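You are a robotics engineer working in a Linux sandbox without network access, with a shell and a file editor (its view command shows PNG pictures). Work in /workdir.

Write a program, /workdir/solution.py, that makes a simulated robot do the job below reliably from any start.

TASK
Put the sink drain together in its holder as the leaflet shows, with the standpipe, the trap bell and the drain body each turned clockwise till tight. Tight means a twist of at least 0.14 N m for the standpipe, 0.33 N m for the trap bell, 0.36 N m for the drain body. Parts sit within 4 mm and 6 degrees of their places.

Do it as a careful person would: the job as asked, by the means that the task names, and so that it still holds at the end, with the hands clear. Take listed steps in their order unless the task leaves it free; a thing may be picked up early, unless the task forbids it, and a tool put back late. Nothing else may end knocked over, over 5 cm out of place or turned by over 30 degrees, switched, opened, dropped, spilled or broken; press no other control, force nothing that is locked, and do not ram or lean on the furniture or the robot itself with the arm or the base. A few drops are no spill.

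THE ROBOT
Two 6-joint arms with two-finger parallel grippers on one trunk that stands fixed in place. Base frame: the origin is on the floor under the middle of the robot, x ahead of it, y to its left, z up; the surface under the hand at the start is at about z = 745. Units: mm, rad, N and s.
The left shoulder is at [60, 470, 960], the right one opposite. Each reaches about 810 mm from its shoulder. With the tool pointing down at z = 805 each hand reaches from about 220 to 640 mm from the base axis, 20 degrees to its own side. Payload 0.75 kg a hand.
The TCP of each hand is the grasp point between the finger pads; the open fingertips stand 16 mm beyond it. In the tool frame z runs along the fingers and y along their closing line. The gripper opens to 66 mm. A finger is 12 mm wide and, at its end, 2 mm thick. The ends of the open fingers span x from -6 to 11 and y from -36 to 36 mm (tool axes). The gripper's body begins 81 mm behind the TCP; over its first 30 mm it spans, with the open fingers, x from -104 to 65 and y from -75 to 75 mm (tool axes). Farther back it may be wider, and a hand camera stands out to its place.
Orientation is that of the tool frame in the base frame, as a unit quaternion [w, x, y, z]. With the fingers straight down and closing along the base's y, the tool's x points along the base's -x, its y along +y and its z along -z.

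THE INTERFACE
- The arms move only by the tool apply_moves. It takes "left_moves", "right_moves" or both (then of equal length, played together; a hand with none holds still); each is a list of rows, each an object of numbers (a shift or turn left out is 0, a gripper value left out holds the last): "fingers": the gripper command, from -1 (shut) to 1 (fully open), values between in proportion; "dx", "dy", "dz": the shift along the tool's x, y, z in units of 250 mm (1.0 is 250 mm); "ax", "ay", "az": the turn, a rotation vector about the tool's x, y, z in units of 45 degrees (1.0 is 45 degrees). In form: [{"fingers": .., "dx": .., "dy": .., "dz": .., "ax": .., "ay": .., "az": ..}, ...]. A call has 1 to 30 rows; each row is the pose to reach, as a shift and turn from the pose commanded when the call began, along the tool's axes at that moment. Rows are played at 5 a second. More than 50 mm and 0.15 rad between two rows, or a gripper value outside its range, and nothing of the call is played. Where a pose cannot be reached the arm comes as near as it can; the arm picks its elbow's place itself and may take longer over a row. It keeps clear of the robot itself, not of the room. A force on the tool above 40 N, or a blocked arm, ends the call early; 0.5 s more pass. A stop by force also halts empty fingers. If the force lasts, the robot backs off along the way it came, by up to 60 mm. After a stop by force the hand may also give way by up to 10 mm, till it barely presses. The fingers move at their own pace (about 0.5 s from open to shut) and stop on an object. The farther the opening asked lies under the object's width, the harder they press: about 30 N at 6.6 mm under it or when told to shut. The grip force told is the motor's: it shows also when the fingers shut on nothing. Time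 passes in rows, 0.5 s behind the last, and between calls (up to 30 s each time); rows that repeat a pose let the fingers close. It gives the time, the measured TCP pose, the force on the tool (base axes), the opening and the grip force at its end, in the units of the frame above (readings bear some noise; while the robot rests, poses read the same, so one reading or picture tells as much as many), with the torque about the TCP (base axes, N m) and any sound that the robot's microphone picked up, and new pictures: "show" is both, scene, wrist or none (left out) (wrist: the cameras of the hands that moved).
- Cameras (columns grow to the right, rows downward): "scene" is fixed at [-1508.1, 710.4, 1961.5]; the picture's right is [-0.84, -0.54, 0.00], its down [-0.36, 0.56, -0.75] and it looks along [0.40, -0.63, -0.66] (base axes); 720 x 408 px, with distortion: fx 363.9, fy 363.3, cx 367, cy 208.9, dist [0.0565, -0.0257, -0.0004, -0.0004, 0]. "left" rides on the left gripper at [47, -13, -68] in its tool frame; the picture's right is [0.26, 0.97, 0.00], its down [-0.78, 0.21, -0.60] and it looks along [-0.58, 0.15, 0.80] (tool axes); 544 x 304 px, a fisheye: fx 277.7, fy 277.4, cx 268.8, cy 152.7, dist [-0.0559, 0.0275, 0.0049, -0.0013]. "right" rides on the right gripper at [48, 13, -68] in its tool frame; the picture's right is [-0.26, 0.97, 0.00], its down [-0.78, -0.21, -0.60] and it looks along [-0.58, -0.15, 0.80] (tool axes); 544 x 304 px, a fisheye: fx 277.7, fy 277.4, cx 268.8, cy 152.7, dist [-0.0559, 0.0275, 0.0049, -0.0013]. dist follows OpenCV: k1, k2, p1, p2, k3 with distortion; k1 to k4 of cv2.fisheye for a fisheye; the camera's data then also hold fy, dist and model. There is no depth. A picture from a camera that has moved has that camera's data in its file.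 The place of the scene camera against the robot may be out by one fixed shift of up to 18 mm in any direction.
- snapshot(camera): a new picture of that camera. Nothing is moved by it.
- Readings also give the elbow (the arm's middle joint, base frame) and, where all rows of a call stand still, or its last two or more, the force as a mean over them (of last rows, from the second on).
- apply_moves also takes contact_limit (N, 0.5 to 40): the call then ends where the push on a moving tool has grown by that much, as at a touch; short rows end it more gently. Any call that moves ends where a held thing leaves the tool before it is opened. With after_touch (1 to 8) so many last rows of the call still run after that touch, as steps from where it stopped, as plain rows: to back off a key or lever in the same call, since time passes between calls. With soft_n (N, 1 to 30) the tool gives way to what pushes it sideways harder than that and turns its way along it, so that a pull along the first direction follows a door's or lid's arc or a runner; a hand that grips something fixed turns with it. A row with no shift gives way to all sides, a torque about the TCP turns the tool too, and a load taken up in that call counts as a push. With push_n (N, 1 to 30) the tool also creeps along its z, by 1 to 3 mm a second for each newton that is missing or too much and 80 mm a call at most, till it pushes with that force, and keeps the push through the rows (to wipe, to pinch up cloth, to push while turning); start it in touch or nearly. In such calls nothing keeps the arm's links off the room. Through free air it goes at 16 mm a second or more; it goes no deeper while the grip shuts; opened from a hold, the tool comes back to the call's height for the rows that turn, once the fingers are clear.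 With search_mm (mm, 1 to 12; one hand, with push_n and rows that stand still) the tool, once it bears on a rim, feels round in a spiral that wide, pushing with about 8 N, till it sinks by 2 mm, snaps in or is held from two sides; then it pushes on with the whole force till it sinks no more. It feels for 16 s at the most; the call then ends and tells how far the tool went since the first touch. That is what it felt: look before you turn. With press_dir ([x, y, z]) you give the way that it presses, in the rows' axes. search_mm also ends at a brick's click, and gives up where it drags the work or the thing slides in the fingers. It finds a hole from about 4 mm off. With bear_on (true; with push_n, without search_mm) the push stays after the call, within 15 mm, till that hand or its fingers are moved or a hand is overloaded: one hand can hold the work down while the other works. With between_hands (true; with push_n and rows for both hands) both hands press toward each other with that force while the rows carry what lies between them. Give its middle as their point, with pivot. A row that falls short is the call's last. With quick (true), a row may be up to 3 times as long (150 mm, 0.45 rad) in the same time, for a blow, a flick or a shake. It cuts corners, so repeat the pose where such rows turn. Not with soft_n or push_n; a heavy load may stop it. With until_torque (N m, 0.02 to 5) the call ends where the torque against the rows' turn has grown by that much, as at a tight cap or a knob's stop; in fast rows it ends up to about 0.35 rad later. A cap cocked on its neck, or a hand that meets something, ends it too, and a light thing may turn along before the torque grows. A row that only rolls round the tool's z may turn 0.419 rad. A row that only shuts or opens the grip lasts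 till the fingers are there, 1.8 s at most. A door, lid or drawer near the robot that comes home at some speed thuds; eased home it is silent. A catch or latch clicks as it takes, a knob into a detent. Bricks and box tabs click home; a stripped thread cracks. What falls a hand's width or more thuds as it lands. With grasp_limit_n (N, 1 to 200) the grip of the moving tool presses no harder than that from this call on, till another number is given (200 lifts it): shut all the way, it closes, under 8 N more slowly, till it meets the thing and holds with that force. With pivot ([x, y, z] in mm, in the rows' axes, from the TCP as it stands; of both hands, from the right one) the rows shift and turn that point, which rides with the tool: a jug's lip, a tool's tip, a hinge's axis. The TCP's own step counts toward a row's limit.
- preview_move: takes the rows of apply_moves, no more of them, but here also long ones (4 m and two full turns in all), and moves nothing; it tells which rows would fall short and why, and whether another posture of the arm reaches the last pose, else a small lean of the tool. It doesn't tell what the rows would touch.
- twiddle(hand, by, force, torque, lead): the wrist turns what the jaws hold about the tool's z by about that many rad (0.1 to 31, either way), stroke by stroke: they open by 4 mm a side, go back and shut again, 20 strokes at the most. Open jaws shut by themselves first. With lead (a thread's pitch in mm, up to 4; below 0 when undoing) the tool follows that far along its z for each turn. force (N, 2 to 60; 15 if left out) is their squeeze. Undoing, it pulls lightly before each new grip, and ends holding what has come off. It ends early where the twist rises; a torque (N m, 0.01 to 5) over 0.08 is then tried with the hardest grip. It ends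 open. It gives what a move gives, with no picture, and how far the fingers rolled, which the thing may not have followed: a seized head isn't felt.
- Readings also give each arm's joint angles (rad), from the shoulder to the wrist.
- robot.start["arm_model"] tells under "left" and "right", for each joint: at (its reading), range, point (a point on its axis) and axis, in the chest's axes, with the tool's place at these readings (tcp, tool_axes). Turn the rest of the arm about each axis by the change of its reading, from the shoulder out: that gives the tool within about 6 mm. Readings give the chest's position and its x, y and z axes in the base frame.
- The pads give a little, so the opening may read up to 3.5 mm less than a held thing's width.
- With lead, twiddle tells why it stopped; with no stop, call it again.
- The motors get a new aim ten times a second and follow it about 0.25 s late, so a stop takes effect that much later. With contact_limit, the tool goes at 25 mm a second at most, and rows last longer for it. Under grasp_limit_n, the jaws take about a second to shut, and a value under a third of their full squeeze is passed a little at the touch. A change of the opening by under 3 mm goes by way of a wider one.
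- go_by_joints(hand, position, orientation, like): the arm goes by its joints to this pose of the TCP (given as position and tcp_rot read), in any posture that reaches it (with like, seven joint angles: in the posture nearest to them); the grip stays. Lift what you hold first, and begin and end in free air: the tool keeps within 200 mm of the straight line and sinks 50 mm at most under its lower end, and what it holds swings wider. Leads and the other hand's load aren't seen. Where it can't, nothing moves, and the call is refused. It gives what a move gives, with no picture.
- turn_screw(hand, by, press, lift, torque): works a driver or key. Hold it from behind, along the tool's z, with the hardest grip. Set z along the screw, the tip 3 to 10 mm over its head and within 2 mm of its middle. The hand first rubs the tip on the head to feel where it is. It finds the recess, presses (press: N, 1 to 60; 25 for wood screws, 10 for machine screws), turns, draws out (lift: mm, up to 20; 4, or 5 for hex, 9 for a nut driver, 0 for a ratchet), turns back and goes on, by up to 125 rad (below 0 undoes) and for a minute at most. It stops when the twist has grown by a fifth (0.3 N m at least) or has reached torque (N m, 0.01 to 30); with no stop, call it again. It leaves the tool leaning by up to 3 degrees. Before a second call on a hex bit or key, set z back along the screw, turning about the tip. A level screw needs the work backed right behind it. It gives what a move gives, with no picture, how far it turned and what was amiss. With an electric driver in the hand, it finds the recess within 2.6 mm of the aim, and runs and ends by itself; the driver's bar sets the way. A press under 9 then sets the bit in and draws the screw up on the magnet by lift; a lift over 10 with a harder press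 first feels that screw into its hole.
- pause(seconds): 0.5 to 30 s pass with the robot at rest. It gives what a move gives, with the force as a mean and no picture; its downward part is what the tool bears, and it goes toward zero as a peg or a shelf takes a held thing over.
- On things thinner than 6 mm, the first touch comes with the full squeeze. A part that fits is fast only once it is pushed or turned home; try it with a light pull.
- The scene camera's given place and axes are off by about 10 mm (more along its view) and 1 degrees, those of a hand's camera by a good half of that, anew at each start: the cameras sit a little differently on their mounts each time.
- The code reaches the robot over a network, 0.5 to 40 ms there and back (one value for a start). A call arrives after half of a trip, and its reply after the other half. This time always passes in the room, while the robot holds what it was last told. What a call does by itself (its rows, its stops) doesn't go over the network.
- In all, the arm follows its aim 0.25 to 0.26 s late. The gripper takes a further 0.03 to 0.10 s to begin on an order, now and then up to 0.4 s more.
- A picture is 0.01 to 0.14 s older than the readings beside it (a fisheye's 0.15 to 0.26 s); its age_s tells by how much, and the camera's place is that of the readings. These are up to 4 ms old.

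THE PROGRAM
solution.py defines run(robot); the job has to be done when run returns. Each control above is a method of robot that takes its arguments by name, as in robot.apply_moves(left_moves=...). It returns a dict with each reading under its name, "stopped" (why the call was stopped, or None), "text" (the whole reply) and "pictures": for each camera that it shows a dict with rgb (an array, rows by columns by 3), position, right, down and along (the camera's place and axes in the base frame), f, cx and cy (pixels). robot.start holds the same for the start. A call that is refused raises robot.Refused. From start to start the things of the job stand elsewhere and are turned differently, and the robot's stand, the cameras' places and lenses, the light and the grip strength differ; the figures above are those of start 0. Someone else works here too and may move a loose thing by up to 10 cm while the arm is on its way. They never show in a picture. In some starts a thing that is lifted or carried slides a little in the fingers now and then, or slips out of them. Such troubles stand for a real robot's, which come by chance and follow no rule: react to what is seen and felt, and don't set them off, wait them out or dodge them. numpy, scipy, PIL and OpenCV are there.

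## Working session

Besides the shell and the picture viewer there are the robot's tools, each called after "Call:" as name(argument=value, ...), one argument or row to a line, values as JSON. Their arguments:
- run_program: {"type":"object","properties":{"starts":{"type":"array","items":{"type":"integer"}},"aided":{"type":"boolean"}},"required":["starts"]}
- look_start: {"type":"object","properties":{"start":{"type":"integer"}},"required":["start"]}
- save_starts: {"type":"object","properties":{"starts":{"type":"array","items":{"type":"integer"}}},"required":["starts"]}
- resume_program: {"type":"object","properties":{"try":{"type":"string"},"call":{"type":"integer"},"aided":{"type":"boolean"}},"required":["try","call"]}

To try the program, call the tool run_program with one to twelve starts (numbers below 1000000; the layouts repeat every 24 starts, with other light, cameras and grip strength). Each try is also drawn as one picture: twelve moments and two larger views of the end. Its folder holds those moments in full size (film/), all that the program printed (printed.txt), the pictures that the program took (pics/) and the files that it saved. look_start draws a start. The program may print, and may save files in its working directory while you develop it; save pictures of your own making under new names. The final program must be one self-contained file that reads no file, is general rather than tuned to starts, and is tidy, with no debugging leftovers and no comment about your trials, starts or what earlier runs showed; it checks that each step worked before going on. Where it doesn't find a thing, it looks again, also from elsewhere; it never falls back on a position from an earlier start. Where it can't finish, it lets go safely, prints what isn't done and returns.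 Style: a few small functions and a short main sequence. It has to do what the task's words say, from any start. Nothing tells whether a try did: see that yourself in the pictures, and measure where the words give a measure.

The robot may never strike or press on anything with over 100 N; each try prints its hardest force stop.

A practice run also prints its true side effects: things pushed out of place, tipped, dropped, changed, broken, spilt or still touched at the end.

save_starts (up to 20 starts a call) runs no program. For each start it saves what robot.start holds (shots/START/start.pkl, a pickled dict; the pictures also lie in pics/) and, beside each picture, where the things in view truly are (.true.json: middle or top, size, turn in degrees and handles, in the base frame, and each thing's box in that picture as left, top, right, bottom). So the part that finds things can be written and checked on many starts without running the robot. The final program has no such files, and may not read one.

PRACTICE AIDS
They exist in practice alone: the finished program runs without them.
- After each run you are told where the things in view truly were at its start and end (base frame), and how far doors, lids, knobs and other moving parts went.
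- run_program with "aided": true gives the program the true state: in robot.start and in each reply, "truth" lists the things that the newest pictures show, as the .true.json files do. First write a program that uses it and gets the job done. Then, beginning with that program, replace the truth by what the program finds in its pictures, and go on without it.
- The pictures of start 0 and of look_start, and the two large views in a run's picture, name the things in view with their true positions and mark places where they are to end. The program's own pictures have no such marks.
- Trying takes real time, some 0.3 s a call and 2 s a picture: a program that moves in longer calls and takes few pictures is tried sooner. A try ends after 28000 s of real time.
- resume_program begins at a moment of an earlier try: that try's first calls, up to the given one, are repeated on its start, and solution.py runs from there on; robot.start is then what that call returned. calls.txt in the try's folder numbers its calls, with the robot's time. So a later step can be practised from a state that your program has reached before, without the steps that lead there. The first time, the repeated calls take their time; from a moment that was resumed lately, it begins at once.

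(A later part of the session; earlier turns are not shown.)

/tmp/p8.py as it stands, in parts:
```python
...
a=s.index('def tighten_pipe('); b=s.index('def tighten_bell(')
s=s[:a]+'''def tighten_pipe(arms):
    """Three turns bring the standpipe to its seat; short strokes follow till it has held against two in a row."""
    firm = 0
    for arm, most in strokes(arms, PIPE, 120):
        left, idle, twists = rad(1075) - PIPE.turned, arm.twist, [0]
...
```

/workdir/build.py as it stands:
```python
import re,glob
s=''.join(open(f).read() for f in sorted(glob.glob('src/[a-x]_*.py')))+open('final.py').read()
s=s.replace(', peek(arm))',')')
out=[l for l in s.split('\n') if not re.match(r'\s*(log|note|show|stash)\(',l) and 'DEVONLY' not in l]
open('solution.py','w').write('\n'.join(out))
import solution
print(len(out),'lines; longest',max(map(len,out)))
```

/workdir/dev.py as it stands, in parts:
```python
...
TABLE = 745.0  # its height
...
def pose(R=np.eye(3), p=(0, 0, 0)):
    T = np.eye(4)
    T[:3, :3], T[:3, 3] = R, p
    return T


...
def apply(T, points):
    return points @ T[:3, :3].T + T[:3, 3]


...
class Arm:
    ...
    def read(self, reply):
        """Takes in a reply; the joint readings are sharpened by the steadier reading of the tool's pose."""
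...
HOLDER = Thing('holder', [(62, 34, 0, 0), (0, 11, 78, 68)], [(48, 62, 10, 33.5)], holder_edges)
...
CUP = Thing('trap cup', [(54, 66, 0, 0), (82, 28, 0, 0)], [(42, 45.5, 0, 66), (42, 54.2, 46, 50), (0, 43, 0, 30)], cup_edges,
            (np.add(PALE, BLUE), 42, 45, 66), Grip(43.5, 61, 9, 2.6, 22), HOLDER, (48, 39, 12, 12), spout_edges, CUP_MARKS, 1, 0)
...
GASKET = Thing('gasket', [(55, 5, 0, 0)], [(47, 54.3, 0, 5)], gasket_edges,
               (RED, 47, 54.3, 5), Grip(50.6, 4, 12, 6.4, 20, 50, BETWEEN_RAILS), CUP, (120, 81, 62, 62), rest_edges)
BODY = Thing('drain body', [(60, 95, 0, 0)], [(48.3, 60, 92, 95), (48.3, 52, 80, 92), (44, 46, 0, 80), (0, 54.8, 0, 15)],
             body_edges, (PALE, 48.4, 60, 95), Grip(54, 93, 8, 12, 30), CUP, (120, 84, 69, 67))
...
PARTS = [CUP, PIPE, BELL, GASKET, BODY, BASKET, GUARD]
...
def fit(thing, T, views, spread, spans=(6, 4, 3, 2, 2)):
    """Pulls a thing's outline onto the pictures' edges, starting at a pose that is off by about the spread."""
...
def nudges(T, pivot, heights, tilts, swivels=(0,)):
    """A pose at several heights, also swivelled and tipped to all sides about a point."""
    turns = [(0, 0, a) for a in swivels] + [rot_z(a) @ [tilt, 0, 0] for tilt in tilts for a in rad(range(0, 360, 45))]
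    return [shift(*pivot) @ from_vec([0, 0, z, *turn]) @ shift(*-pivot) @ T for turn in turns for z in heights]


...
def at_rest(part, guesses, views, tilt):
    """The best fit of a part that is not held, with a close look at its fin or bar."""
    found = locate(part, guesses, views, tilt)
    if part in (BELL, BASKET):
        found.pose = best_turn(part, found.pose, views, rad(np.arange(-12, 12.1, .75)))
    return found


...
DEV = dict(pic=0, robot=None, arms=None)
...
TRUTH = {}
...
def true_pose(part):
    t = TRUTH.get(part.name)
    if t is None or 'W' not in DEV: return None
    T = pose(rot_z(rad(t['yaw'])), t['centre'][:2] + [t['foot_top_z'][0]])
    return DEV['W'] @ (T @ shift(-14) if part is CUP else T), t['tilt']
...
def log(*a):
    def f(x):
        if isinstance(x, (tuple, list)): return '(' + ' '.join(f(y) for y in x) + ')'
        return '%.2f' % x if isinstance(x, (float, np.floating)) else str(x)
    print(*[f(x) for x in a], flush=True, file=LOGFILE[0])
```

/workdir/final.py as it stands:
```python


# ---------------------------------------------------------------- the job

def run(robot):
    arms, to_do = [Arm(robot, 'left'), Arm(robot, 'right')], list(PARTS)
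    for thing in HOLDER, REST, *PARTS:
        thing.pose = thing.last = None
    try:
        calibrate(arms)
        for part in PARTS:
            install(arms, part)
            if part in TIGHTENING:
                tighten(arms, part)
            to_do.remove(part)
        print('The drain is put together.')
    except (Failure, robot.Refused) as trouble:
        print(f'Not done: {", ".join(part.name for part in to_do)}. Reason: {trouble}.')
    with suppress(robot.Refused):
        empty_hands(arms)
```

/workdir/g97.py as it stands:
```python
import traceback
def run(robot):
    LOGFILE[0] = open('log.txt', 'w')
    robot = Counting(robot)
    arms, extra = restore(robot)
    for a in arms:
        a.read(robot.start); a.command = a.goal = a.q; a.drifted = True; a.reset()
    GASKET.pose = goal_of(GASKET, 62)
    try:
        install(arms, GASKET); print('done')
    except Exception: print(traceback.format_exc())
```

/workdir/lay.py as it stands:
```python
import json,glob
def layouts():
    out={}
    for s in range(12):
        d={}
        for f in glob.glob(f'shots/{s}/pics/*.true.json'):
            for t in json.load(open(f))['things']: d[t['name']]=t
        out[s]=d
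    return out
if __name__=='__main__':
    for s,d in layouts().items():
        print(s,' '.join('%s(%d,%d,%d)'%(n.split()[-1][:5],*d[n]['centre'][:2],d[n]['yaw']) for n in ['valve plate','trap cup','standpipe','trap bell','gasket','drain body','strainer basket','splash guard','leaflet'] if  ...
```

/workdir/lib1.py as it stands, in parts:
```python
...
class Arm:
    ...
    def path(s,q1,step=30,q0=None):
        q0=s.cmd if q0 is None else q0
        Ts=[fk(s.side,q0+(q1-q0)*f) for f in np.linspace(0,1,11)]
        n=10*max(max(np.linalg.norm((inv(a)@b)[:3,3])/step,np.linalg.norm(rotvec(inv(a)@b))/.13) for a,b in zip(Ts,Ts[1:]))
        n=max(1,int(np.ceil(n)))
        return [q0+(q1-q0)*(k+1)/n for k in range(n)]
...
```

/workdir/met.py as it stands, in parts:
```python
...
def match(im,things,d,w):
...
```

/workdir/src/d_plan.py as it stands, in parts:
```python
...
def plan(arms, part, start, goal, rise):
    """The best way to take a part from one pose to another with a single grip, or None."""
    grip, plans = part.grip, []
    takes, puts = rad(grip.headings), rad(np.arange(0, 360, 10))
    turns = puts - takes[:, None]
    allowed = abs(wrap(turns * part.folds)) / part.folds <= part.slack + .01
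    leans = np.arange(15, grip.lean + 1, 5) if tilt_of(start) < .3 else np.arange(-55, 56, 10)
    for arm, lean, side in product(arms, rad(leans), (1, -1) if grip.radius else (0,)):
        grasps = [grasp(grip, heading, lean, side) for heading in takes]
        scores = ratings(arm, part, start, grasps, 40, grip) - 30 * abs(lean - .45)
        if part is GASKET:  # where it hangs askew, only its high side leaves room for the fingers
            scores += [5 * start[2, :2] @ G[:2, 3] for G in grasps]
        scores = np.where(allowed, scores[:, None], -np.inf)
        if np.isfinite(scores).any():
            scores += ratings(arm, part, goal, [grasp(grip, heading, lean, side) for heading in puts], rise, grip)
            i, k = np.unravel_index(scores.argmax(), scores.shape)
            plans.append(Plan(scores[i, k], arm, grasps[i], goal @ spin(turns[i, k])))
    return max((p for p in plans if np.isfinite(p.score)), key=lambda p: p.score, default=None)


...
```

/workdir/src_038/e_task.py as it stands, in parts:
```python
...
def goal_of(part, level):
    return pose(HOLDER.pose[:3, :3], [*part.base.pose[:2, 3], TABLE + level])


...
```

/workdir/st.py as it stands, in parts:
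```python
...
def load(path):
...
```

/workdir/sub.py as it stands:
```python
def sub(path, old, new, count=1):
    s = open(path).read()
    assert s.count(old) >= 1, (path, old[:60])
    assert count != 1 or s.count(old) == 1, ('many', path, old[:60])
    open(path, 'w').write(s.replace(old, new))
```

```bash
cd /workdir; cat st.py; cat /tmp/m.py; cat > /tmp/s.py <<'E'
import sys; sys.path.insert(0,'/workdir')
from hv import *
import st, pickle
R={}
for f in sorted(glob.glob('runs/03[89]_start*/s*_inspect_*.pkl')):
    D=pickle.load(open(f,'rb')); o=st.load(f); views=o[0] if isinstance(o,tuple) else o
    part=[p for p in PARTS if p.name==D['parts'][0]][0]
    TRUTH.clear(); TRUTH.update(D['truth']); DEV['W']=D['W']
    if part in (CUP,BODY):
        x=at_rest(part, nudges(part.pose, part.pose[:3, 3], (0, 5, 10, 15), (.15,)), views, .05); b=part; key='self '+part.name
    else:
        b=part.base; x=fit(b,b.pose,views,[1.5,1.5,1.5,.02,.02,.001]); key='base of '+part.name
    tp=true_pose(b)
    if tp[1]>1 or not x.good: continue
    R.setdefault(key,[]).append([(apply(x.pose,np.array([0,0,h*b.bulk[0][1]]))-tp[0][:3,3])[:2] for h in (0,.5,.75,1)])
for k,v in R.items():
    v=np.array(v); print(k,len(v),'mean',v.mean(0).round(2).tolist(),'rms',np.sqrt((v**2).sum(2).mean(0)).round(2),'max',norm(v,axis=2).max(0).round(1))
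E
python3 /tmp/s.py
```

```text
"""offline access to stashed views"""
import pickle, glob, numpy as np, cv2
import dev
from dev import *
class FakeArm:
    pass
def load(path):
    d = pickle.load(open(path, 'rb'))
    arms = {}
    for side, m, cam in d['arms']:
        a = Arm.__new__(Arm); a.side = side; a.nominal = Linkage(side); a.model = Linkage(side); a.model.__dict__.update(m); a.camera = cam; a.width = 66; a.load = None
        arms[side] = a
    for t in (HOLDER, REST, *PARTS): t.pose = d['poses'][t.name]
    for t in PARTS: t.last = d.get('last', {}).get(t.name)
    views = []
    for v in d['views']:
        a = arms[v['side']]; a.q = a.goal = v['q']
        w = View(a, v['lens']); w.camera = v['camera']; w.free = np.unpackbits(v['free']).reshape(w.free.shape); views.append(w)
    dev.TRUTH.clear(); dev.TRUTH.update(d['truth']); DEV['W'] = d['W']
    return views, [p for p in PARTS if p.name in d['parts']], [arms.get('left'), arms.get('right')]
def centre(part):
    return apply(DEV['W'], np.array(dev.TRUTH[part.name]['centre'], float))
import sys; sys.path.insert(0,'/workdir')
from st import *
LOGFILE[0]=open('/dev/null','w')
for name in sys.argv[1:]:
  for f in sorted(glob.glob(f'runs/035_start*/s*_inspect_{name}.pkl')):
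    views,(part,),arms=load(f)
    if part.base is not HOLDER:
        base = fit(part.base, part.base.pose, views, [1.5, 1.5, 1.5, .02, .02, .001]); part.base.pose = base.pose if base.good else part.base.pose
    found = at_rest(part, nudges(part.pose, part.pose[:3, 3], (0, 5, 10, 15), (.15,)), views, .05)
    tp,tilt=true_pose(part); level=round(tp[2,3]-TABLE)
    m=to_vec(inv(goal_of(part,part.levels[2]))@found.pose)
    print(f[14:21],name,'q%.2f n%d'%(found.quality,found.count),'miss',m[:3],'tilt %.1f'%np.degrees(tilt_of(found.pose)),'yaw %.1f'%np.degrees(np.arcsin(np.sin(yaw_of(found.pose)-yaw_of(HOLDER.pose)))) if part.slack==0 else '','| true',level,tilt,'err',found.pose[:3,3]-tp[:3,3], 'yerr %.1f'%np.degrees(np.arcsin(np.sin(yaw_of(found.pose)-yaw_of(tp)))) if part.marks else '')
self trap cup 17 mean [[-0.73, -0.16], [-0.28, -0.12], [-0.05, -0.1], [0.17, -0.08]] rms [0.86 0.5  0.43 0.48] max [1.5 0.8 0.7 0.7]
base of standpipe 28 mean [[-0.84, -0.15], [-0.31, -0.12], [-0.05, -0.1], [0.22, -0.08]] rms [1.04 0.62 0.52 0.56] max [1.7 1.  0.9 1.1]
base of trap bell 35 mean [[-1.18, -0.07], [-0.51, -0.07], [-0.18, -0.07], [0.15, -0.07]] rms [1.3  0.72 0.53 0.54] max [2.1 1.3 0.9 0.9]
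base of gasket 17 mean [[-1.16, -0.11], [-0.53, -0.08], [-0.21, -0.06], [0.1, -0.05]] rms [1.3  0.71 0.5  0.47] max [2.1 1.2 0.9 0.8]
self drain body 26 mean [[-0.48, 0.01], [-0.43, 0.03], [-0.41, 0.04], [-0.38, 0.06]] rms [0.72 0.67 0.65 0.64] max [1.3 1.1 1.  1. ]
base of strainer basket 16 mean [[-0.45, -0.09], [-0.38, -0.08], [-0.35, -0.08], [-0.32, -0.08]] rms [0.74 0.66 0.62 0.6 ] max [1.1 1.  1.  1. ]
base of splash guard 16 mean [[-0.48, 0.07], [-0.4, 0.05], [-0.36, 0.03], [-0.33, 0.02]] rms [0.88 0.74 0.67 0.61] max [1.9 1.5 1.2 1. ]
```

```bash
cd /workdir; python3 - <<'E'
import glob,re,numpy as np
np.set_printoptions(precision=2,suppress=True)
g=lambda x,k=0:np.array(re.findall(r'\[(.*?)\]',x)[k].split(),float)
R={}
for d in sorted(glob.glob('runs/03[589]_start*')):
    L=open(d+'/log.txt').read().split('\n')
    for i,l in enumerate(L):
        if l.startswith('  mouth') and 'ERR' in L[i-1]:
            h=L[i-1]; pl=[x for x in L[:i] if x.startswith('PLAN')][-1]
            if 'True' not in pl: continue
            name=re.match(r'  held (.*?) \[',h).group(1); side='left' if ' left' in pl else 'right'
            n=0
            while L[i+1+n].startswith('  pressed'): n+=1
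            R.setdefault((name,side),[]).append([*g(h.split('ERR')[1]),n,*(g(L[i+1]) if n else [0,0,0])])
for k,v in sorted(R.items()):
    v=np.array(v); print(k,len(v),'ERR mean',v[:,:3].mean(0),'sd',v[:,:3].std(0),'max',abs(v[:,:2]).max(0),'presses',np.bincount(v[:,3].astype(int)),'first press',np.median(v[:,4:],0))
E
```

```text
('drain body', 'left') 2 ERR mean [ 0.05 -0.35  0.05] sd [0.25 0.35 0.05] max [0.3 0.7] presses [0 2] first press [ 1.58 -0.38  0.03]
('drain body', 'right') 26 ERR mean [-0.31 -0.38  1.1 ] sd [1.47 1.2  2.01] max [5.4 4. ] presses [ 0 23  2  1] first press [0.9  0.39 0.  ]
('gasket', 'left') 5 ERR mean [-0.84  0.04  0.8 ] sd [0.59 0.41 0.47] max [1.5 0.5] presses [5] first press [0. 0. 0.]
('gasket', 'right') 23 ERR mean [-0.34 -0.21  0.23] sd [0.65 0.51 0.58] max [2.7 1.6] presses [23] first press [0. 0. 0.]
('splash guard', 'left') 23 ERR mean [-0.33  0.02  0.36] sd [0.51 0.61 0.61] max [1.2 1.1] presses [ 0  8  4 11] first press [ 0.72 -0.81  2.14]
('splash guard', 'right') 16 ERR mean [-0.56 -0.24  0.41] sd [0.64 0.9  0.44] max [2.2 1.5] presses [0 8 2 6] first press [0.96 0.93 1.94]
('standpipe', 'left') 23 ERR mean [-0.16 -0.03 -0.17] sd [0.53 0.47 0.29] max [1.  0.9] presses [ 0 22  1] first press [ 0.83 -0.22  0.09]
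('standpipe', 'right') 6 ERR mean [-0.73  0.05 -0.57] sd [0.53 0.6  0.22] max [1.6 1. ] presses [0 6] first press [ 0.59  0.53 -0.08]
('strainer basket', 'left') 2 ERR mean [-0.5  -0.25  0.55] sd [0.   0.15 0.15] max [0.5 0.4] presses [0 2] first press [ 0.83 -0.17  1.03]
('strainer basket', 'right') 28 ERR mean [-0.46 -0.2   0.39] sd [0.56 0.55 0.57] max [1.4 1.9] presses [ 0 23  3  2] first press [0.65 0.83 0.33]
('trap bell', 'left') 26 ERR mean [-0.51  0.26  0.37] sd [0.88 0.6  0.67] max [2.8 1.6] presses [ 0 23  2  1] first press [ 0.63 -0.32 -0.04]
('trap bell', 'right') 2 ERR mean [-1.   -0.25  0.05] sd [0.1  0.75 0.25] max [1.1 1. ] presses [0 2] first press [0.61 0.28 0.99]
('trap cup', 'left') 40 ERR mean [ 0.35 -0.69  1.48] sd [1.57 2.02 2.65] max [7.2 7.3] presses [ 0 21  5 14] first press [ 0.25 -1.33  0.7 ]
('trap cup', 'right') 5 ERR mean [-0.66  0.54  0.96] sd [0.45 0.73 0.97] max [1.4 1.4] presses [0 3 1 1] first press [-0.33  3.08 10.83]
```

```bash
cd /workdir; for d in runs/03[89]_start*; do echo "== $d"; awk '/STEP 0/,/STEP 1/' $d/log.txt | grep -E "held|pressed|TROUBLE|seated" | sed -E 's/  held trap cup (\[[^]]*\]) tilt ([0-9.]+) \(([0-9.]+)[^)]*\).*ERR (\[[^]]*\]) yaw (\S+) truetilt (\S+).*/H t\2 q\3 E\4 y\5 tt\6/; s/  pressed (\[[^]]*\]).*/P\1/; s/  seated. trap cup/S/' | tail -n +2 | tr '\n' ' ' | sed -E 's/ +/ /g' | cut -c1-700; echo; done
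```

```text
== runs/038_start72
H t0.30 q0.76 E[0.1 0.5 0.3] y-0.5 tt1 P[-0.44 -0.07 -0.63] S [-1.72 -0.07 -0.55] 1.06 False 

== runs/038_start73

== runs/038_start74
H t0.66 q0.71 E[0. 0.8 0.2] y-0.2 tt1 P[ 1.34 0.55 -0.16] S [-1.22 0.43 -0.24] 1.09 False 

== runs/038_start75
H t0.10 q0.79 E[-0.9 0.3 -0.1] y0.1 tt0 P[ 3.63 -5.59 17.97] P[ 2.57 -4.95 14.63] P[ 2.34 -5.62 13.59] H t8.16 q0.73 E[ 2.1 -3.3 10.1] y-0.5 tt8 TROUBLE the left arm cannot reach [505. -36. 855.] 91 H t1.51 q0.71 E[-1.9 -0.9 1.7] y0.2 tt1 H t0.20 q0.77 E[-0.4 -0.1 0.4] y-0.2 tt0 P[-0.87 -0.2 -0.43] S [-0.64 -0.44 -0.19] 0.61 False 

== runs/038_start76
H t0.10 q0.82 E[ 0.5 0.8 -0.1] y-1.3 tt0 P[ 0.19 -0.87 -0.2 ] S [-0.58 -1.3 -0.66] 0.80 False 

== runs/038_start77
H t0.14 q0.76 E[-0.9 0.6 -0.6] y-0.3 tt0 P[-0.92 -0.49 -0.42] S [-0.78 -1.37 -0.49] 0.67 False 

== runs/038_start78
H t0.16 q0.76 E[ 0.2 -0.5 -0.1] y-1.0 tt0 P[ 2.82 -0.54 0.95] S [-0.27 0.76 -0.21] 0.70 False 

== runs/038_start79
H t0.07 q0.85 E[-0.5 -0.1 -0. ] y-0.3 tt0 P[-1.24 -1.08 -0.87] S [-0.91 -1.04 -0.42] 0.76 False 

== runs/038_start80
H t0.36 q0.78 E[-0.1 -0.6 -0.4] y0.1 tt0 P[ 0.72 -0.38 -0.78] S [ 0.02 -0.54 -0.51] 0.71 False 

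== runs/038_start81
H t0.59 q0.80 E[-0.2 -0.8 0.7] y-0.0 tt0 P[ 0.26 -0.82 -0.33] S [-0.48 0.11 -0.08] 1.13 False 

== runs/038_start82
H t0.36 q0.85 E[-0.1 -0. -0.2] y-0.3 tt0 P[ 0.2 -0.9 -0.39] S [-0.63 -0.96 -0.51] 0.76 False 

== runs/038_start83
H t0.10 q0.79 E[-0.3 -0.5 -0.2] y-0.1 tt0 P[-0.55 -5.7 13.22] P[-2.66 -7.91 11.31] P[ 1.24 -1.93 0.85] S [-0.35 0.65 -0.3 ] 1.10 False 

== runs/039_start100
H t0.29 q0.73 E[-0.2 0.3 1.1] y0.0 tt0 H t0.18 q0.74 E[0.9 0.2 0.3] y-0.3 tt1 P[ 0.11 -1.01 -0.01] S [-0.29 0.14 -0.62] 0.69 False 

== runs/039_start101
H t2.45 q0.77 E[-0.7 -1. 2.2] y-0.9 tt2 H t0.34 q0.80 E[-0.4 -0.5 0. ] y-1.0 tt0 P[ 0.27 -1.71 0. ] S [-0.89 -0.36 -0.26] 0.58 False 

== runs/039_start103
H t1.25 q0.82 E[-1. -0.8 1.3] y0.2 tt1 H t0.12 q0.79 E[-1. 0.2 0.5] y-0.1 tt0 P[-0.17 -0.99 0.08] S [-0.34 -1.01 -0.32] 0.79 False 

== runs/039_start104
H t2.65 q0.77 E[-0.9 -2.1 2.8] y0.3 tt3 H t0.21 q0.80 E[-0.3 -0.2 0.4] y0.0 tt0 P[ 0.24 -0.39 -0.09] S [-0.37 0.62 -0.49] 0.73 False 

== runs/039_start97
H t2.12 q0.75 E[1.1 0.2 2.6] y-0.2 tt2 H t1.46 q0.75 E[1. 0.3 1.9] y-0.4 tt2 P[-1.59 -6.55 15.52] P[ 0.88 -3.12 2.65] P[ 1.06 -2.09 1.11] S [-1.01 -1.12 -0.29] 1.00 False 

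== runs/039_start98
H t0.23 q0.80 E[0.3 1.3 0.7] y-0.6 tt1 H t0.27 q0.79 E[0. 0.6 0.5] y0.3 tt1 P[ 0.85 -0.39 -0.21] S [-0.43 -0.32 -0.46] 0.79 False 
```

```bash
cd /workdir; sed -i 's/if part in (CUP,BODY):/if part in (PIPE,BELL):/; s/^    else:$/    elif 1: continue\n    else:/' /tmp/s.py; python3 /tmp/s.py
```

```text
self standpipe 28 mean [[-0.09, -0.11], [-0.22, -0.1], [-0.28, -0.1], [-0.35, -0.09]] rms [0.46 0.5  0.53 0.57] max [0.8 0.9 0.9 1. ]
self trap bell 35 mean [[-0.3, -0.1], [-0.28, -0.04], [-0.27, -0.02], [-0.27, 0.01]] rms [0.52 0.49 0.49 0.49] max [0.9 0.9 0.9 0.9]
```

```bash
cd /workdir; python3 - <<'E'
from sub import sub
sub('src/d_plan.py',"""        if part is GASKET:  # where it hangs askew, only its high side leaves room for the fingers
            scores += [5 * start[2, :2] @ G[:2, 3] for G in grasps]
""","""        if part is GASKET:  # where it hangs askew on the cup, the fingers have room just over the rim
            scores -= [5 * abs(start[2] @ [*G[:2, 3], 0, 1] - TABLE - part.levels[1]) for G in grasps]
""")
sub('src/e_task.py',"""    return pose(HOLDER.pose[:3, :3], [*part.base.pose[:2, 3], TABLE + level])
""","""    \"\"\"The part's pose at a height over the table, centred on the upper end of its base.\"\"\"
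    x, y, *_ = part.base.pose @ [0, 0, .8 * part.base.bulk[0][1], 1]
    return pose(HOLDER.pose[:3, :3], [x, y, TABLE + level])
""")
E
sed -i 's/    GASKET.pose = goal_of(GASKET, 62)/    GASKET.pose = None; GASKET.last = HOLDER.pose[:3, 3].copy()/' g97.py; ./mk.sh g97.py runs/039_start97/ck_4_install_407.pkl; sed -n '366,372p;392,394p' runs/040_start97/calls.txt
```

```text
366 1037.3 s apply_moves
367 1039.0 s apply_moves
368 1042.0 s apply_moves
369 1044.5 s apply_moves
370 1045.9 s apply_moves
371 1048.8 s apply_moves
372 1049.6 s go_by_joints
392 1102.1 s apply_moves
393 1106.7 s apply_moves
394 1118.8 s apply_moves
```

Call:
resume_program(
  try="040_start97",
  call=393,
  aided=true,
)

```text
start 97: the program ran to its end; ended at 1322 s after 74 calls; force stops 0; side effects: none; picture: runs/041_start97/film.png
truly, at the start (base frame, mm): trap cup middle [590.0, 181.0, 778.0], turned -82.0 degrees; gasket middle [394.0, -253.0, 759.0], turned -80.0 degrees; strainer basket middle [643.0, -405.0, 763.0], turned -104.0 degrees; splash guard middle [409.0, 118.0, 758.0], turned -13.0 degrees; standpipe middle [399.0, -100.0, 767.0], turned 61.0 degrees; trap bell middle [397.0, 243.0, 774.0], turned 7.0 degrees; drain body middle [605.0, -235.0, 792.0], turned 113.0 degrees; gasket rest middle [394.0, -253.0, 751.0], turned -80.0 degrees; valve plate middle [461.0, -565.0, 750.0], turned -90.0 degrees; dark post middle [625.0, -605.0, 824.0], turned -90.0 degrees; pale post middle [685.0, -605.0, 827.0], turned -90.0 degrees
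truly, at the end (base frame, mm): trap cup middle [539.0, -73.0, 790.0], turned -90.0 degrees; gasket middle [540.0, -59.0, 809.0], turned -61.0 degrees; strainer basket middle [643.0, -405.0, 763.0], turned -104.0 degrees; splash guard middle [409.0, 118.0, 758.0], turned -13.0 degrees; trap bell middle [539.0, -59.0, 828.0], turned -60.0 degrees; drain body middle [605.0, -235.0, 792.0], turned 113.0 degrees; gasket rest middle [391.0, -248.0, 751.0], turned -81.0 degrees; valve plate middle [461.0, -565.0, 750.0], turned -90.0 degrees; leaflet middle [857.0, 12.0, 878.0], turned -95.0 degrees; dark post middle [625.0, -605.0, 824.0], turned -90.0 degrees; wide ring plate middle [449.0, -715.0, 750.0], turned 90.0 degrees; dark post middle [625.0, -665.0, 824.0], turned -90.0 degrees
done
```

```bash
cd /workdir
python3 - <<'E'
import re
s=open('build.py').read()
s=s.replace("open('solution.py','w').write('\\n'.join(out))","open('solution.py','w').write(re.sub(r'\\n+(# -----)',r'\\n\\n\\n\\1','\\n'.join(out)))")
open('build.py','w').write(s)
E
python3 build.py; grep -nE "log\(|note\(|show\(|stash|DEV|peek|truth|pickle|open\(|deg\(" solution.py; python3 - <<'E'
import ast,builtins
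src=open('/workdir/solution.py').read(); t=ast.parse(src)
names={n.id for n in ast.walk(t) if isinstance(n,ast.Name) and isinstance(n.ctx,ast.Load)}|{n.attr for n in ast.walk(t) if isinstance(n,ast.Attribute)}
defs=[n.name for n in ast.walk(t) if isinstance(n,(ast.FunctionDef,ast.ClassDef))]
stores={n.id for n in ast.walk(t) if isinstance(n,ast.Name) and isinstance(n.ctx,ast.Store)}
args={a.arg for n in ast.walk(t) if isinstance(n,ast.arguments) for a in n.args+n.kwonlyargs+[x for x in (n.vararg,n.kwarg) if x]}
imps={(a.asname or a.name) for n in ast.walk(t) if isinstance(n,(ast.Import,ast.ImportFrom)) for a in n.names}
print('unused defs',[d for d in defs if d not in names]); print('unused stores',stores-names); print('unused imports',imps-names)
print('undefined',{n.id for n in ast.walk(t) if isinstance(n,ast.Name) and isinstance(n.ctx,ast.Load)}-set(defs)-stores-args-imps-set(dir(builtins)))
for f in ast.walk(t):
    if isinstance(f,ast.FunctionDef):
        ld={n.id for n in ast.walk(f) if isinstance(n,ast.Name) and isinstance(n.ctx,ast.Load)}; st={n.id for n in ast.walk(f) if isinstance(n,ast.Name) and isinstance(n.ctx,ast.Store)}
        if st-ld-{'_'}: print(f.name,st-ld)
print('\n\n\n\n' in src, max(f.end_lineno-f.lineno for f in ast.walk(t) if isinstance(f,ast.FunctionDef)))
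E
cp solution.py final_v1.py; rm -rf src_v1; cp -r src src_v1
```

```text
1329 lines; longest 129
523:        high, low = (np.log(sample(self.image, self.project(apply(T, pairs))) + 8) @ tint).T
609:        slope = np.array(np.gradient(cv2.GaussianBlur(sample(np.log(view.image + 12) @ tint, pixels), (0, 0), .6)))
672:            a, b = (np.median(np.log(sample(view.image, view.project(points)) + 12) @ tint) for points in (on, around))
unused defs ['run', '__init__', '__init__', '__init__', '__init__']
unused stores {'_'}
unused imports set()
undefined {'trouble'}
False 25
```

Call:
run_program(
  starts=[12,13,14,15,16,17,18,19,20,21,22,23],
)

```text
start 12: the program ran to its end; ended at 1666 s after 619 calls; force stops 0; side effects: none; picture: runs/042_start12/film.png
truly, at the start (base frame, mm): trap cup middle [569.0, 271.0, 778.0], turned -70.0 degrees; gasket middle [337.0, -129.0, 759.0], turned -87.0 degrees; strainer basket middle [554.0, -231.0, 763.0], turned -115.0 degrees; splash guard middle [300.0, 66.0, 758.0], turned 131.0 degrees; standpipe middle [632.0, 142.0, 767.0], turned -61.0 degrees; trap bell middle [421.0, 250.0, 774.0], turned 17.0 degrees; drain body middle [544.0, -78.0, 792.0], turned -176.0 degrees; drip valve middle [335.0, -720.0, 777.0], turned -90.0 degrees; valve holder middle [335.0, -720.0, 763.0], turned -90.0 degrees; tower base middle [495.0, -750.0, 762.0], turned -90.0 degrees; wide ring plate middle [399.0, -565.0, 750.0], turned 90.0 degrees; dark post middle [575.0, -575.0, 824.0], turned -90.0 degrees; grounds glass middle [470.0, -910.0, 780.0], turned -90.0 degrees; dark post middle [575.0, -515.0, 824.0], turned -90.0 degrees; pale post middle [635.0, -575.0, 827.0], turned -90.0 degrees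; dark post middle [575.0, -455.0, 824.0], turned -90.0 degrees
truly, at the end (base frame, mm): trap cup middle [491.0, 75.0, 790.0], turned -90.0 degrees; gasket middle [491.0, 89.0, 809.0], turned -68.0 degrees; splash guard middle [490.0, 89.0, 908.0], turned 151.0 degrees; drain body middle [491.0, 89.0, 859.0], turned 30.0 degrees; valve plate middle [411.0, -415.0, 750.0], turned -90.0 degrees; wide ring plate middle [399.0, -565.0, 750.0], turned 90.0 degrees; dark post middle [575.0, -455.0, 824.0], turned -90.0 degrees; dark post middle [575.0, -515.0, 824.0], turned -90.0 degrees; dark post middle [575.0, -575.0, 824.0], turned -90.0 degrees; pale post middle [635.0, -455.0, 827.0], turned -90.0 degrees; drip valve middle [335.0, -720.0, 777.0], turned -90.0 degrees; pale post middle [635.0, -515.0, 827.0], turned -90.0 degrees; valve holder middle [335.0, -720.0, 763.0], turned -90.0 degrees; gasket rest middle [337.0, -128.0, 751.0], turned -87.0 degrees; post holder middle [605.0, -515.0, 762.0], turned -90.0 degrees; pale post middle [635.0, -575.0, 827.0], turned -90.0 degrees
Trying again: the standpipe is not where it was.
Trying again: the strainer basket has slipped out of the fingers.
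The drain is put together.

start 13: the program ran to its end; ended at 1732 s after 639 calls; force stops 0; side effects: none; picture: runs/042_start13/film.png
truly, at the start (base frame, mm): trap cup middle [624.0, 273.0, 778.0], turned -86.0 degrees; gasket middle [460.0, -76.0, 759.0], turned -127.0 degrees; strainer basket middle [608.0, -263.0, 763.0], turned -91.0 degrees; splash guard middle [394.0, 94.0, 758.0], turned 6.0 degrees; standpipe middle [370.0, 250.0, 767.0], turned 150.0 degrees; trap bell middle [431.0, 345.0, 774.0], turned -116.0 degrees; drain body middle [637.0, -68.0, 792.0], turned -69.0 degrees; gasket rest middle [460.0, -76.0, 751.0], turned -127.0 degrees
truly, at the end (base frame, mm): trap cup middle [540.0, 76.0, 790.0], turned -92.0 degrees; gasket middle [541.0, 91.0, 809.0], turned -57.0 degrees; strainer basket middle [608.0, -263.0, 763.0], turned -91.0 degrees; splash guard middle [394.0, 94.0, 758.0], turned 6.0 degrees; trap bell middle [541.0, 90.0, 826.0], turned 155.0 degrees; drain body middle [637.0, -68.0, 792.0], turned -69.0 degrees; valve plate middle [461.0, -415.0, 750.0], turned -90.0 degrees; wide ring plate middle [449.0, -565.0, 750.0], turned 90.0 degrees; dark post middle [625.0, -455.0, 824.0], turned -90.0 degrees; dark post middle [625.0, -515.0, 824.0], turned -90.0 degrees; drip valve middle [385.0, -720.0, 777.0], turned -90.0 degrees; valve holder middle [385.0, -720.0, 763.0], turned -90.0 degrees; dark post middle [625.0, -575.0, 824.0], turned -90.0 degrees; pale post middle [685.0, -455.0, 827.0], turned -90.0 degrees; pale post middle [685.0, -515.0, 827.0], turned -90.0 degrees; post holder middle [655.0, -515.0, 762.0], turned -90.0 degrees
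Trying again: no hand can take the drain body to its place.
Trying again: no hand can take the drain body to its place.
Trying again: no hand can take the drain body to its place.
Trying again: no hand can take the drain body to its place.
Trying again: no hand can take the drain body to its place.
Trying again: no hand can take the drain body to its place.
Trying again: no hand can take the drain body to its place.
Trying again: no hand can take the drain body to its place.
Trying again: no hand can take the drain body to its place.
Not done: drain body, strainer basket, splash guard. Reason: the drain body is not found, or does not get into its place.

start 14: the program ran to its end; ended at 1502 s after 573 calls; force stops 0; side effects: none; picture: runs/042_start14/film.png
truly, at the start (base frame, mm): trap cup middle [520.0, 215.0, 778.0], turned -69.0 degrees; gasket middle [343.0, -189.0, 759.0], turned -85.0 degrees; strainer basket middle [536.0, -316.0, 763.0], turned -102.0 degrees; splash guard middle [365.0, -47.0, 758.0], turned 72.0 degrees; standpipe middle [388.0, 193.0, 767.0], turned 150.0 degrees; trap bell middle [335.0, 279.0, 774.0], turned -125.0 degrees; drain body middle [571.0, -184.0, 792.0], turned -90.0 degrees; gasket rest middle [343.0, -189.0, 751.0], turned -85.0 degrees; valve plate middle [411.0, -515.0, 750.0], turned -90.0 degrees
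truly, at the end (base frame, mm): trap cup middle [490.0, -24.0, 790.0], turned -89.0 degrees; gasket middle [491.0, -10.0, 809.0], turned -105.0 degrees; splash guard middle [492.0, -10.0, 908.0], turned 52.0 degrees; drain body middle [490.0, -10.0, 859.0], turned 105.0 degrees; valve plate middle [411.0, -515.0, 750.0], turned -90.0 degrees; dark post middle [575.0, -555.0, 824.0], turned -90.0 degrees; gasket rest middle [339.0, -194.0, 751.0], turned -83.0 degrees; dark post middle [575.0, -615.0, 824.0], turned -90.0 degrees; wide ring plate middle [399.0, -665.0, 750.0], turned 90.0 degrees; pale post middle [635.0, -555.0, 827.0], turned -90.0 degrees; dark post middle [575.0, -675.0, 824.0], turned -90.0 degrees; pale post middle [635.0, -615.0, 827.0], turned -90.0 degrees; post holder middle [605.0, -615.0, 762.0], turned -90.0 degrees; pale post middle [635.0, -675.0, 827.0], turned -90.0 degrees
The drain is put together.

start 15: the program ran to its end; ended at 2251 s after 794 calls; force stops 0; side effects: none; picture: runs/042_start15/film.png
truly, at the start (base frame, mm): trap cup middle [559.0, 186.0, 778.0], turned -82.0 degrees; gasket middle [402.0, -236.0, 759.0], turned -89.0 degrees; strainer basket middle [625.0, -334.0, 763.0], turned -74.0 degrees; splash guard middle [390.0, -8.0, 758.0], turned 40.0 degrees; standpipe middle [413.0, 206.0, 767.0], turned -1.0 degrees; trap bell middle [399.0, 307.0, 774.0], turned 58.0 degrees; drain body middle [564.0, -190.0, 792.0], turned -5.0 degrees; gasket rest middle [402.0, -236.0, 751.0], turned -89.0 degrees
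truly, at the end (base frame, mm): trap cup middle [540.0, -23.0, 790.0], turned -90.0 degrees; gasket middle [540.0, -10.0, 809.0], turned -99.0 degrees; strainer basket middle [625.0, -334.0, 763.0], turned -74.0 degrees; splash guard middle [390.0, -8.0, 758.0], turned 40.0 degrees; drain body middle [540.0, -9.0, 859.0], turned -178.0 degrees; valve plate middle [461.0, -515.0, 750.0], turned -90.0 degrees; gasket rest middle [402.0, -233.0, 751.0], turned -85.0 degrees; wide ring plate middle [449.0, -665.0, 750.0], turned 90.0 degrees; dark post middle [625.0, -555.0, 824.0], turned -90.0 degrees; dark post middle [625.0, -615.0, 824.0], turned -90.0 degrees; pale post middle [685.0, -555.0, 827.0], turned -90.0 degrees
Trying again: the trap bell is not where it was.
Trying again: no hand can take the strainer basket to its place.
Trying again: no hand can take the strainer basket to its place.
Trying again: no hand can take the strainer basket to its place.
Trying again: no hand can take the strainer basket to its place.
Trying again: no hand can take the strainer basket to its place.
Trying again: no hand can take the strainer basket to its place.
Trying again: no hand can take the strainer basket to its place.
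Trying again: no hand can take the strainer basket to its place.
Trying again: no hand can take the strainer basket to its place.
Not done: strainer basket, splash guard. Reason: the strainer basket is not found, or does not get into its place.

start 16: the program ran to its end; ended at 1545 s after 574 calls; force stops 0; side effects: none; picture: runs/042_start16/film.png
truly, at the start (base frame, mm): trap cup middle [578.0, 301.0, 778.0], turned -109.0 degrees; gasket middle [352.0, -122.0, 759.0], turned -66.0 degrees; strainer basket middle [534.0, -265.0, 763.0], turned -122.0 degrees; splash guard middle [363.0, 147.0, 758.0], turned -36.0 degrees; standpipe middle [376.0, 11.0, 767.0], turned -131.0 degrees; trap bell middle [409.0, 338.0, 774.0], turned 162.0 degrees; drain body middle [537.0, -77.0, 792.0], turned 97.0 degrees; gasket rest middle [352.0, -122.0, 751.0], turned -66.0 degrees; valve plate middle [411.0, -415.0, 750.0], turned -90.0 degrees
truly, at the end (base frame, mm): trap cup middle [490.0, 77.0, 790.0], turned -91.0 degrees; gasket middle [490.0, 90.0, 809.0], turned -49.0 degrees; splash guard middle [490.0, 90.0, 908.0], turned -46.0 degrees; drain body middle [490.0, 91.0, 859.0], turned -75.0 degrees; valve plate middle [411.0, -415.0, 750.0], turned -90.0 degrees; wide ring plate middle [399.0, -565.0, 750.0], turned 90.0 degrees; dark post middle [575.0, -455.0, 824.0], turned -90.0 degrees; dark post middle [575.0, -515.0, 824.0], turned -90.0 degrees; dark post middle [575.0, -575.0, 824.0], turned -90.0 degrees; pale post middle [635.0, -455.0, 827.0], turned -90.0 degrees; drip valve middle [335.0, -720.0, 777.0], turned -90.0 degrees; pale post middle [635.0, -515.0, 827.0], turned -90.0 degrees; valve holder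 middle [335.0, -720.0, 763.0], turned -90.0 degrees; pale post middle [635.0, -575.0, 827.0], turned -90.0 degrees; post holder middle [605.0, -515.0, 762.0], turned -90.0 degrees; gasket rest middle [353.0, -121.0, 751.0], turned -66.0 degrees
Trying again: the strainer basket has slipped out of the fingers.
The drain is put together.

start 17: the program ran to its end; ended at 1554 s after 577 calls; force stops 0; side effects: none; picture: runs/042_start17/film.png
truly, at the start (base frame, mm): trap cup middle [517.0, 172.0, 778.0], turned -102.0 degrees; gasket middle [317.0, -217.0, 759.0], turned -106.0 degrees; strainer basket middle [445.0, -402.0, 763.0], turned -81.0 degrees; splash guard middle [298.0, -7.0, 758.0], turned -79.0 degrees; standpipe middle [392.0, 150.0, 767.0], turned 177.0 degrees; trap bell middle [325.0, 233.0, 774.0], turned 134.0 degrees; drain body middle [515.0, -230.0, 792.0], turned -23.0 degrees; gasket rest middle [317.0, -217.0, 751.0], turned -106.0 degrees; leaflet middle [750.0, -162.0, 878.0], turned -95.0 degrees; valve plate middle [361.0, -565.0, 750.0], turned -90.0 degrees
truly, at the end (base frame, mm): trap cup middle [440.0, -74.0, 790.0], turned -91.0 degrees; gasket middle [440.0, -59.0, 809.0], turned -126.0 degrees; splash guard middle [441.0, -59.0, 908.0], turned -80.0 degrees; drain body middle [440.0, -60.0, 859.0], turned 170.0 degrees; valve plate middle [361.0, -565.0, 750.0], turned -90.0 degrees; gasket rest middle [319.0, -219.0, 751.0], turned -107.0 degrees; dark post middle [525.0, -605.0, 824.0], turned -90.0 degrees; pale post middle [585.0, -605.0, 827.0], turned -90.0 degrees; dark post middle [525.0, -665.0, 824.0], turned -90.0 degrees; wide ring plate middle [349.0, -715.0, 750.0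], turned 90.0 degrees; pale post middle [585.0, -665.0, 827.0], turned -90.0 degrees; dark post middle [525.0, -725.0, 824.0], turned -90.0 degrees; post holder middle [555.0, -665.0, 762.0], turned -90.0 degrees
Trying again: the left arm cannot reach [405. -90. 852.].
Trying again: the gasket has slipped out of the fingers.
The drain is put together.

start 18: the program ran to its end; ended at 1277 s after 481 calls; force stops 0; side effects: none; picture: runs/042_start18/film.png
truly, at the start (base frame, mm): trap cup middle [531.0, 77.0, 778.0], turned -84.0 degrees; gasket middle [312.0, -286.0, 759.0], turned -114.0 degrees; strainer basket middle [497.0, -413.0, 763.0], turned -55.0 degrees; splash guard middle [322.0, 163.0, 758.0], turned 115.0 degrees; standpipe middle [443.0, 190.0, 767.0], turned 147.0 degrees; trap bell middle [314.0, 10.0, 774.0], turned 106.0 degrees; drain body middle [517.0, -248.0, 792.0], turned -11.0 degrees; gasket rest middle [312.0, -286.0, 751.0], turned -114.0 degrees; leaflet middle [727.0, 11.0, 878.0], turned -89.0 degrees; valve plate middle [361.0, -615.0, 750.0], turned -90.0 degrees; dark post middle [525.0, -655.0, 824.0], turned -90.0 degrees; pale post middle [585.0, -655.0, 827.0], turned -90.0 degrees
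truly, at the end (base frame, mm): trap cup middle [440.0, -123.0, 790.0], turned -89.0 degrees; gasket middle [440.0, -109.0, 809.0], turned -147.0 degrees; splash guard middle [440.0, -108.0, 908.0], turned 86.0 degrees; drain body middle [440.0, -109.0, 859.0], turned -173.0 degrees; gasket rest middle [311.0, -288.0, 751.0], turned -114.0 degrees; valve plate middle [361.0, -615.0, 750.0], turned -90.0 degrees; dark post middle [525.0, -655.0, 824.0], turned -90.0 degrees; pale post middle [585.0, -655.0, 827.0], turned -90.0 degrees; dark post middle [525.0, -715.0, 824.0], turned -90.0 degrees; wide ring plate middle [349.0, -765.0, 750.0], turned 90.0 degrees
The drain is put together.

start 19: the program ran to its end; ended at 1431 s after 543 calls; force stops 0; side effects: none; picture: runs/042_start19/film.png
truly, at the start (base frame, mm): trap cup middle [563.0, 235.0, 778.0], turned -82.0 degrees; gasket middle [376.0, -138.0, 759.0], turned -93.0 degrees; strainer basket middle [407.0, -287.0, 763.0], turned -104.0 degrees; splash guard middle [339.0, -6.0, 758.0], turned 172.0 degrees; standpipe middle [333.0, 99.0, 767.0], turned -92.0 degrees; trap bell middle [441.0, 208.0, 774.0], turned -119.0 degrees; drain body middle [522.0, -127.0, 792.0], turned -99.0 degrees; gasket rest middle [376.0, -138.0, 751.0], turned -93.0 degrees
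truly, at the end (base frame, mm): trap cup middle [490.0, 25.0, 790.0], turned -90.0 degrees; gasket middle [490.0, 39.0, 809.0], turned -66.0 degrees; splash guard middle [491.0, 39.0, 908.0], turned -177.0 degrees; drain body middle [490.0, 39.0, 859.0], turned 71.0 degrees; valve plate middle [411.0, -465.0, 750.0], turned -90.0 degrees; dark post middle [575.0, -505.0, 824.0], turned -90.0 degrees; wide ring plate middle [399.0, -615.0, 750.0], turned 90.0 degrees; dark post middle [575.0, -565.0, 824.0], turned -90.0 degrees; pale post middle [635.0, -505.0, 827.0], turned -90.0 degrees; dark post middle [575.0, -625.0, 824.0], turned -90.0 degrees; gasket rest middle [375.0, -137.0, 751.0], turned -93.0 degrees; pale post middle [635.0, -565.0, 827.0], turned -90.0 degrees; post holder middle [605.0, -565.0, 762.0], turned -90.0 degrees; drip valve middle [335.0, -770.0, 777.0], turned -90.0 degrees; pale post middle [635.0, -625.0, 827.0], turned -90.0 degrees; valve holder middle [335.0, -770.0, 763.0], turned -90.0 degrees
Trying again: the drain body has slipped out of the fingers.
The drain is put together.

start 20: the program ran to its end; ended at 1341 s after 511 calls; force stops 0; side effects: none; picture: runs/042_start20/film.png
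truly, at the start (base frame, mm): trap cup middle [476.0, 266.0, 778.0], turned -82.0 degrees; gasket middle [313.0, -194.0, 759.0], turned -91.0 degrees; strainer basket middle [487.0, -254.0, 763.0], turned -57.0 degrees; splash guard middle [289.0, 44.0, 758.0], turned -110.0 degrees; standpipe middle [592.0, 94.0, 767.0], turned 45.0 degrees; trap bell middle [329.0, 166.0, 774.0], turned 131.0 degrees; drain body middle [551.0, -103.0, 792.0], turned -2.0 degrees; gasket rest middle [313.0, -194.0, 751.0], turned -91.0 degrees; valve plate middle [361.0, -465.0, 750.0], turned -90.0 degrees
truly, at the end (base frame, mm): trap cup middle [440.0, 27.0, 790.0], turned -90.0 degrees; gasket middle [440.0, 41.0, 809.0], turned -108.0 degrees; splash guard middle [440.0, 40.0, 908.0], turned -100.0 degrees; drain body middle [440.0, 41.0, 859.0], turned -169.0 degrees; valve plate middle [361.0, -465.0, 750.0], turned -90.0 degrees; dark post middle [525.0, -505.0, 824.0], turned -90.0 degrees; dark post middle [525.0, -565.0, 824.0], turned -90.0 degrees; pale post middle [585.0, -505.0, 827.0], turned -90.0 degrees; wide ring plate middle [349.0, -615.0, 750.0], turned 90.0 degrees; gasket rest middle [313.0, -197.0, 751.0], turned -92.0 degrees; dark post middle [525.0, -625.0, 824.0], turned -90.0 degrees; pale post middle [585.0, -565.0, 827.0], turned -90.0 degrees; post holder middle [555.0, -565.0, 762.0], turned -90.0 degrees; pale post middle [585.0, -625.0, 827.0], turned -90.0 degrees; drip valve middle [285.0, -770.0, 777.0], turned -90.0 degrees; valve holder middle [285.0, -770.0, 763.0], turned -90.0 degrees
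The drain is put together.

start 21: the program ran to its end; ended at 1628 s after 604 calls; force stops 0; side effects: none; picture: runs/042_start21/film.png
truly, at the start (base frame, mm): trap cup middle [569.0, 216.0, 778.0], turned -91.0 degrees; gasket middle [342.0, -211.0, 759.0], turned -100.0 degrees; strainer basket middle [513.0, -355.0, 763.0], turned -106.0 degrees; splash guard middle [367.0, 142.0, 758.0], turned -17.0 degrees; standpipe middle [472.0, 287.0, 767.0], turned -128.0 degrees; trap bell middle [326.0, 260.0, 774.0], turned 2.0 degrees; drain body middle [537.0, -175.0, 792.0], turned -60.0 degrees; gasket rest middle [342.0, -211.0, 751.0], turned -100.0 degrees
truly, at the end (base frame, mm): trap cup middle [491.0, -24.0, 790.0], turned -91.0 degrees; gasket middle [491.0, -9.0, 809.0], turned -133.0 degrees; splash guard middle [491.0, -10.0, 908.0], turned -37.0 degrees; drain body middle [491.0, -10.0, 859.0], turned 122.0 degrees; valve plate middle [411.0, -515.0, 750.0], turned -90.0 degrees; gasket rest middle [344.0, -211.0, 751.0], turned -100.0 degrees; dark post middle [575.0, -555.0, 824.0], turned -90.0 degrees; wide ring plate middle [399.0, -665.0, 750.0], turned 90.0 degrees; dark post middle [575.0, -615.0, 824.0], turned -90.0 degrees; pale post middle [635.0, -555.0, 827.0], turned -90.0 degrees; pale post middle [635.0, -615.0, 827.0], turned -90.0 degrees; post holder middle [605.0, -615.0, 762.0], turned -90.0 degrees
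Trying again: the left arm cannot reach [461. -43. 851.].
Trying again: the strainer basket is not where it was.
The drain is put together.

start 22: the program ran to its end; ended at 1388 s after 518 calls; force stops 0; side effects: none; picture: runs/042_start22/film.png
truly, at the start (base frame, mm): trap cup middle [476.0, 86.0, 778.0], turned -108.0 degrees; gasket middle [339.0, -315.0, 759.0], turned -73.0 degrees; strainer basket middle [376.0, -463.0, 763.0], turned -79.0 degrees; splash guard middle [308.0, -129.0, 758.0], turned 7.0 degrees; standpipe middle [280.0, 48.0, 767.0], turned 41.0 degrees; trap bell middle [353.0, 103.0, 774.0], turned 100.0 degrees; drain body middle [525.0, -285.0, 792.0], turned -80.0 degrees; gasket rest middle [339.0, -315.0, 751.0], turned -73.0 degrees; valve plate middle [361.0, -615.0, 750.0], turned -90.0 degrees; leaflet middle [753.0, -81.0, 878.0], turned -100.0 degrees
truly, at the end (base frame, mm): trap cup middle [440.0, -124.0, 790.0], turned -92.0 degrees; gasket middle [440.0, -110.0, 809.0], turned -29.0 degrees; splash guard middle [441.0, -109.0, 908.0], turned -22.0 degrees; drain body middle [441.0, -110.0, 859.0], turned 118.0 degrees; gasket rest middle [338.0, -317.0, 751.0], turned -73.0 degrees; valve plate middle [361.0, -615.0, 750.0], turned -90.0 degrees; pale post middle [585.0, -655.0, 827.0], turned -90.0 degrees; dark post middle [525.0, -715.0, 824.0], turned -90.0 degrees; wide ring plate middle [349.0, -765.0, 750.0], turned 90.0 degrees
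Trying again: the trap bell is not where it was.
The drain is put together.

start 23: the program ran to its end; ended at 1791 s after 627 calls; force stops 0; side effects: none; picture: runs/042_start23/film.png
truly, at the start (base frame, mm): trap cup middle [579.0, 236.0, 778.0], turned -69.0 degrees; gasket middle [413.0, -157.0, 759.0], turned -101.0 degrees; strainer basket middle [614.0, -302.0, 763.0], turned -68.0 degrees; splash guard middle [389.0, -3.0, 758.0], turned -178.0 degrees; standpipe middle [411.0, 333.0, 767.0], turned 37.0 degrees; trap bell middle [378.0, 183.0, 774.0], turned 28.0 degrees; drain body middle [582.0, -129.0, 792.0], turned -73.0 degrees; drip valve middle [385.0, -770.0, 777.0], turned -90.0 degrees; valve holder middle [385.0, -770.0, 763.0], turned -90.0 degrees; wide ring plate middle [449.0, -615.0, 750.0], turned 90.0 degrees; tower base middle [545.0, -800.0, 762.0], turned -90.0 degrees; dark post middle [625.0, -625.0, 824.0], turned -90.0 degrees; valve plate middle [461.0, -465.0, 750.0], turned -90.0 degrees; dark post middle [625.0, -565.0, 824.0], turned -90.0 degrees; dark post middle [625.0, -505.0, 824.0], turned -90.0 degrees; grounds glass middle [520.0, -960.0, 780.0], turned -90.0 degrees
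truly, at the end (base frame, mm): trap cup middle [540.0, 25.0, 790.0], turned -90.0 degrees; gasket middle [541.0, 41.0, 809.0], turned -98.0 degrees; splash guard middle [541.0, 40.0, 908.0], turned -158.0 degrees; drain body middle [541.0, 39.0, 859.0], turned 126.0 degrees; valve plate middle [461.0, -465.0, 750.0], turned -90.0 degrees; wide ring plate middle [449.0, -615.0, 750.0], turned 90.0 degrees; dark post middle [625.0, -505.0, 824.0], turned -90.0 degrees; gasket rest middle [411.0, -158.0, 751.0], turned -101.0 degrees; dark post middle [625.0, -565.0, 824.0], turned -90.0 degrees; dark post middle [625.0, -625.0, 824.0], turned -90.0 degrees; drip valve middle [385.0, -770.0, 777.0], turned -90.0 degrees; pale post middle [685.0, -505.0, 827.0], turned -90.0 degrees; valve holder middle [385.0, -770.0, 763.0], turned -90.0 degrees; pale post middle [685.0, -565.0, 827.0], turned -90.0 degrees
Trying again: no hand can take the strainer basket to its place.
Trying again: no hand can take the strainer basket to its place.
Trying again: no hand can take the strainer basket to its place.
The drain is put together.
```

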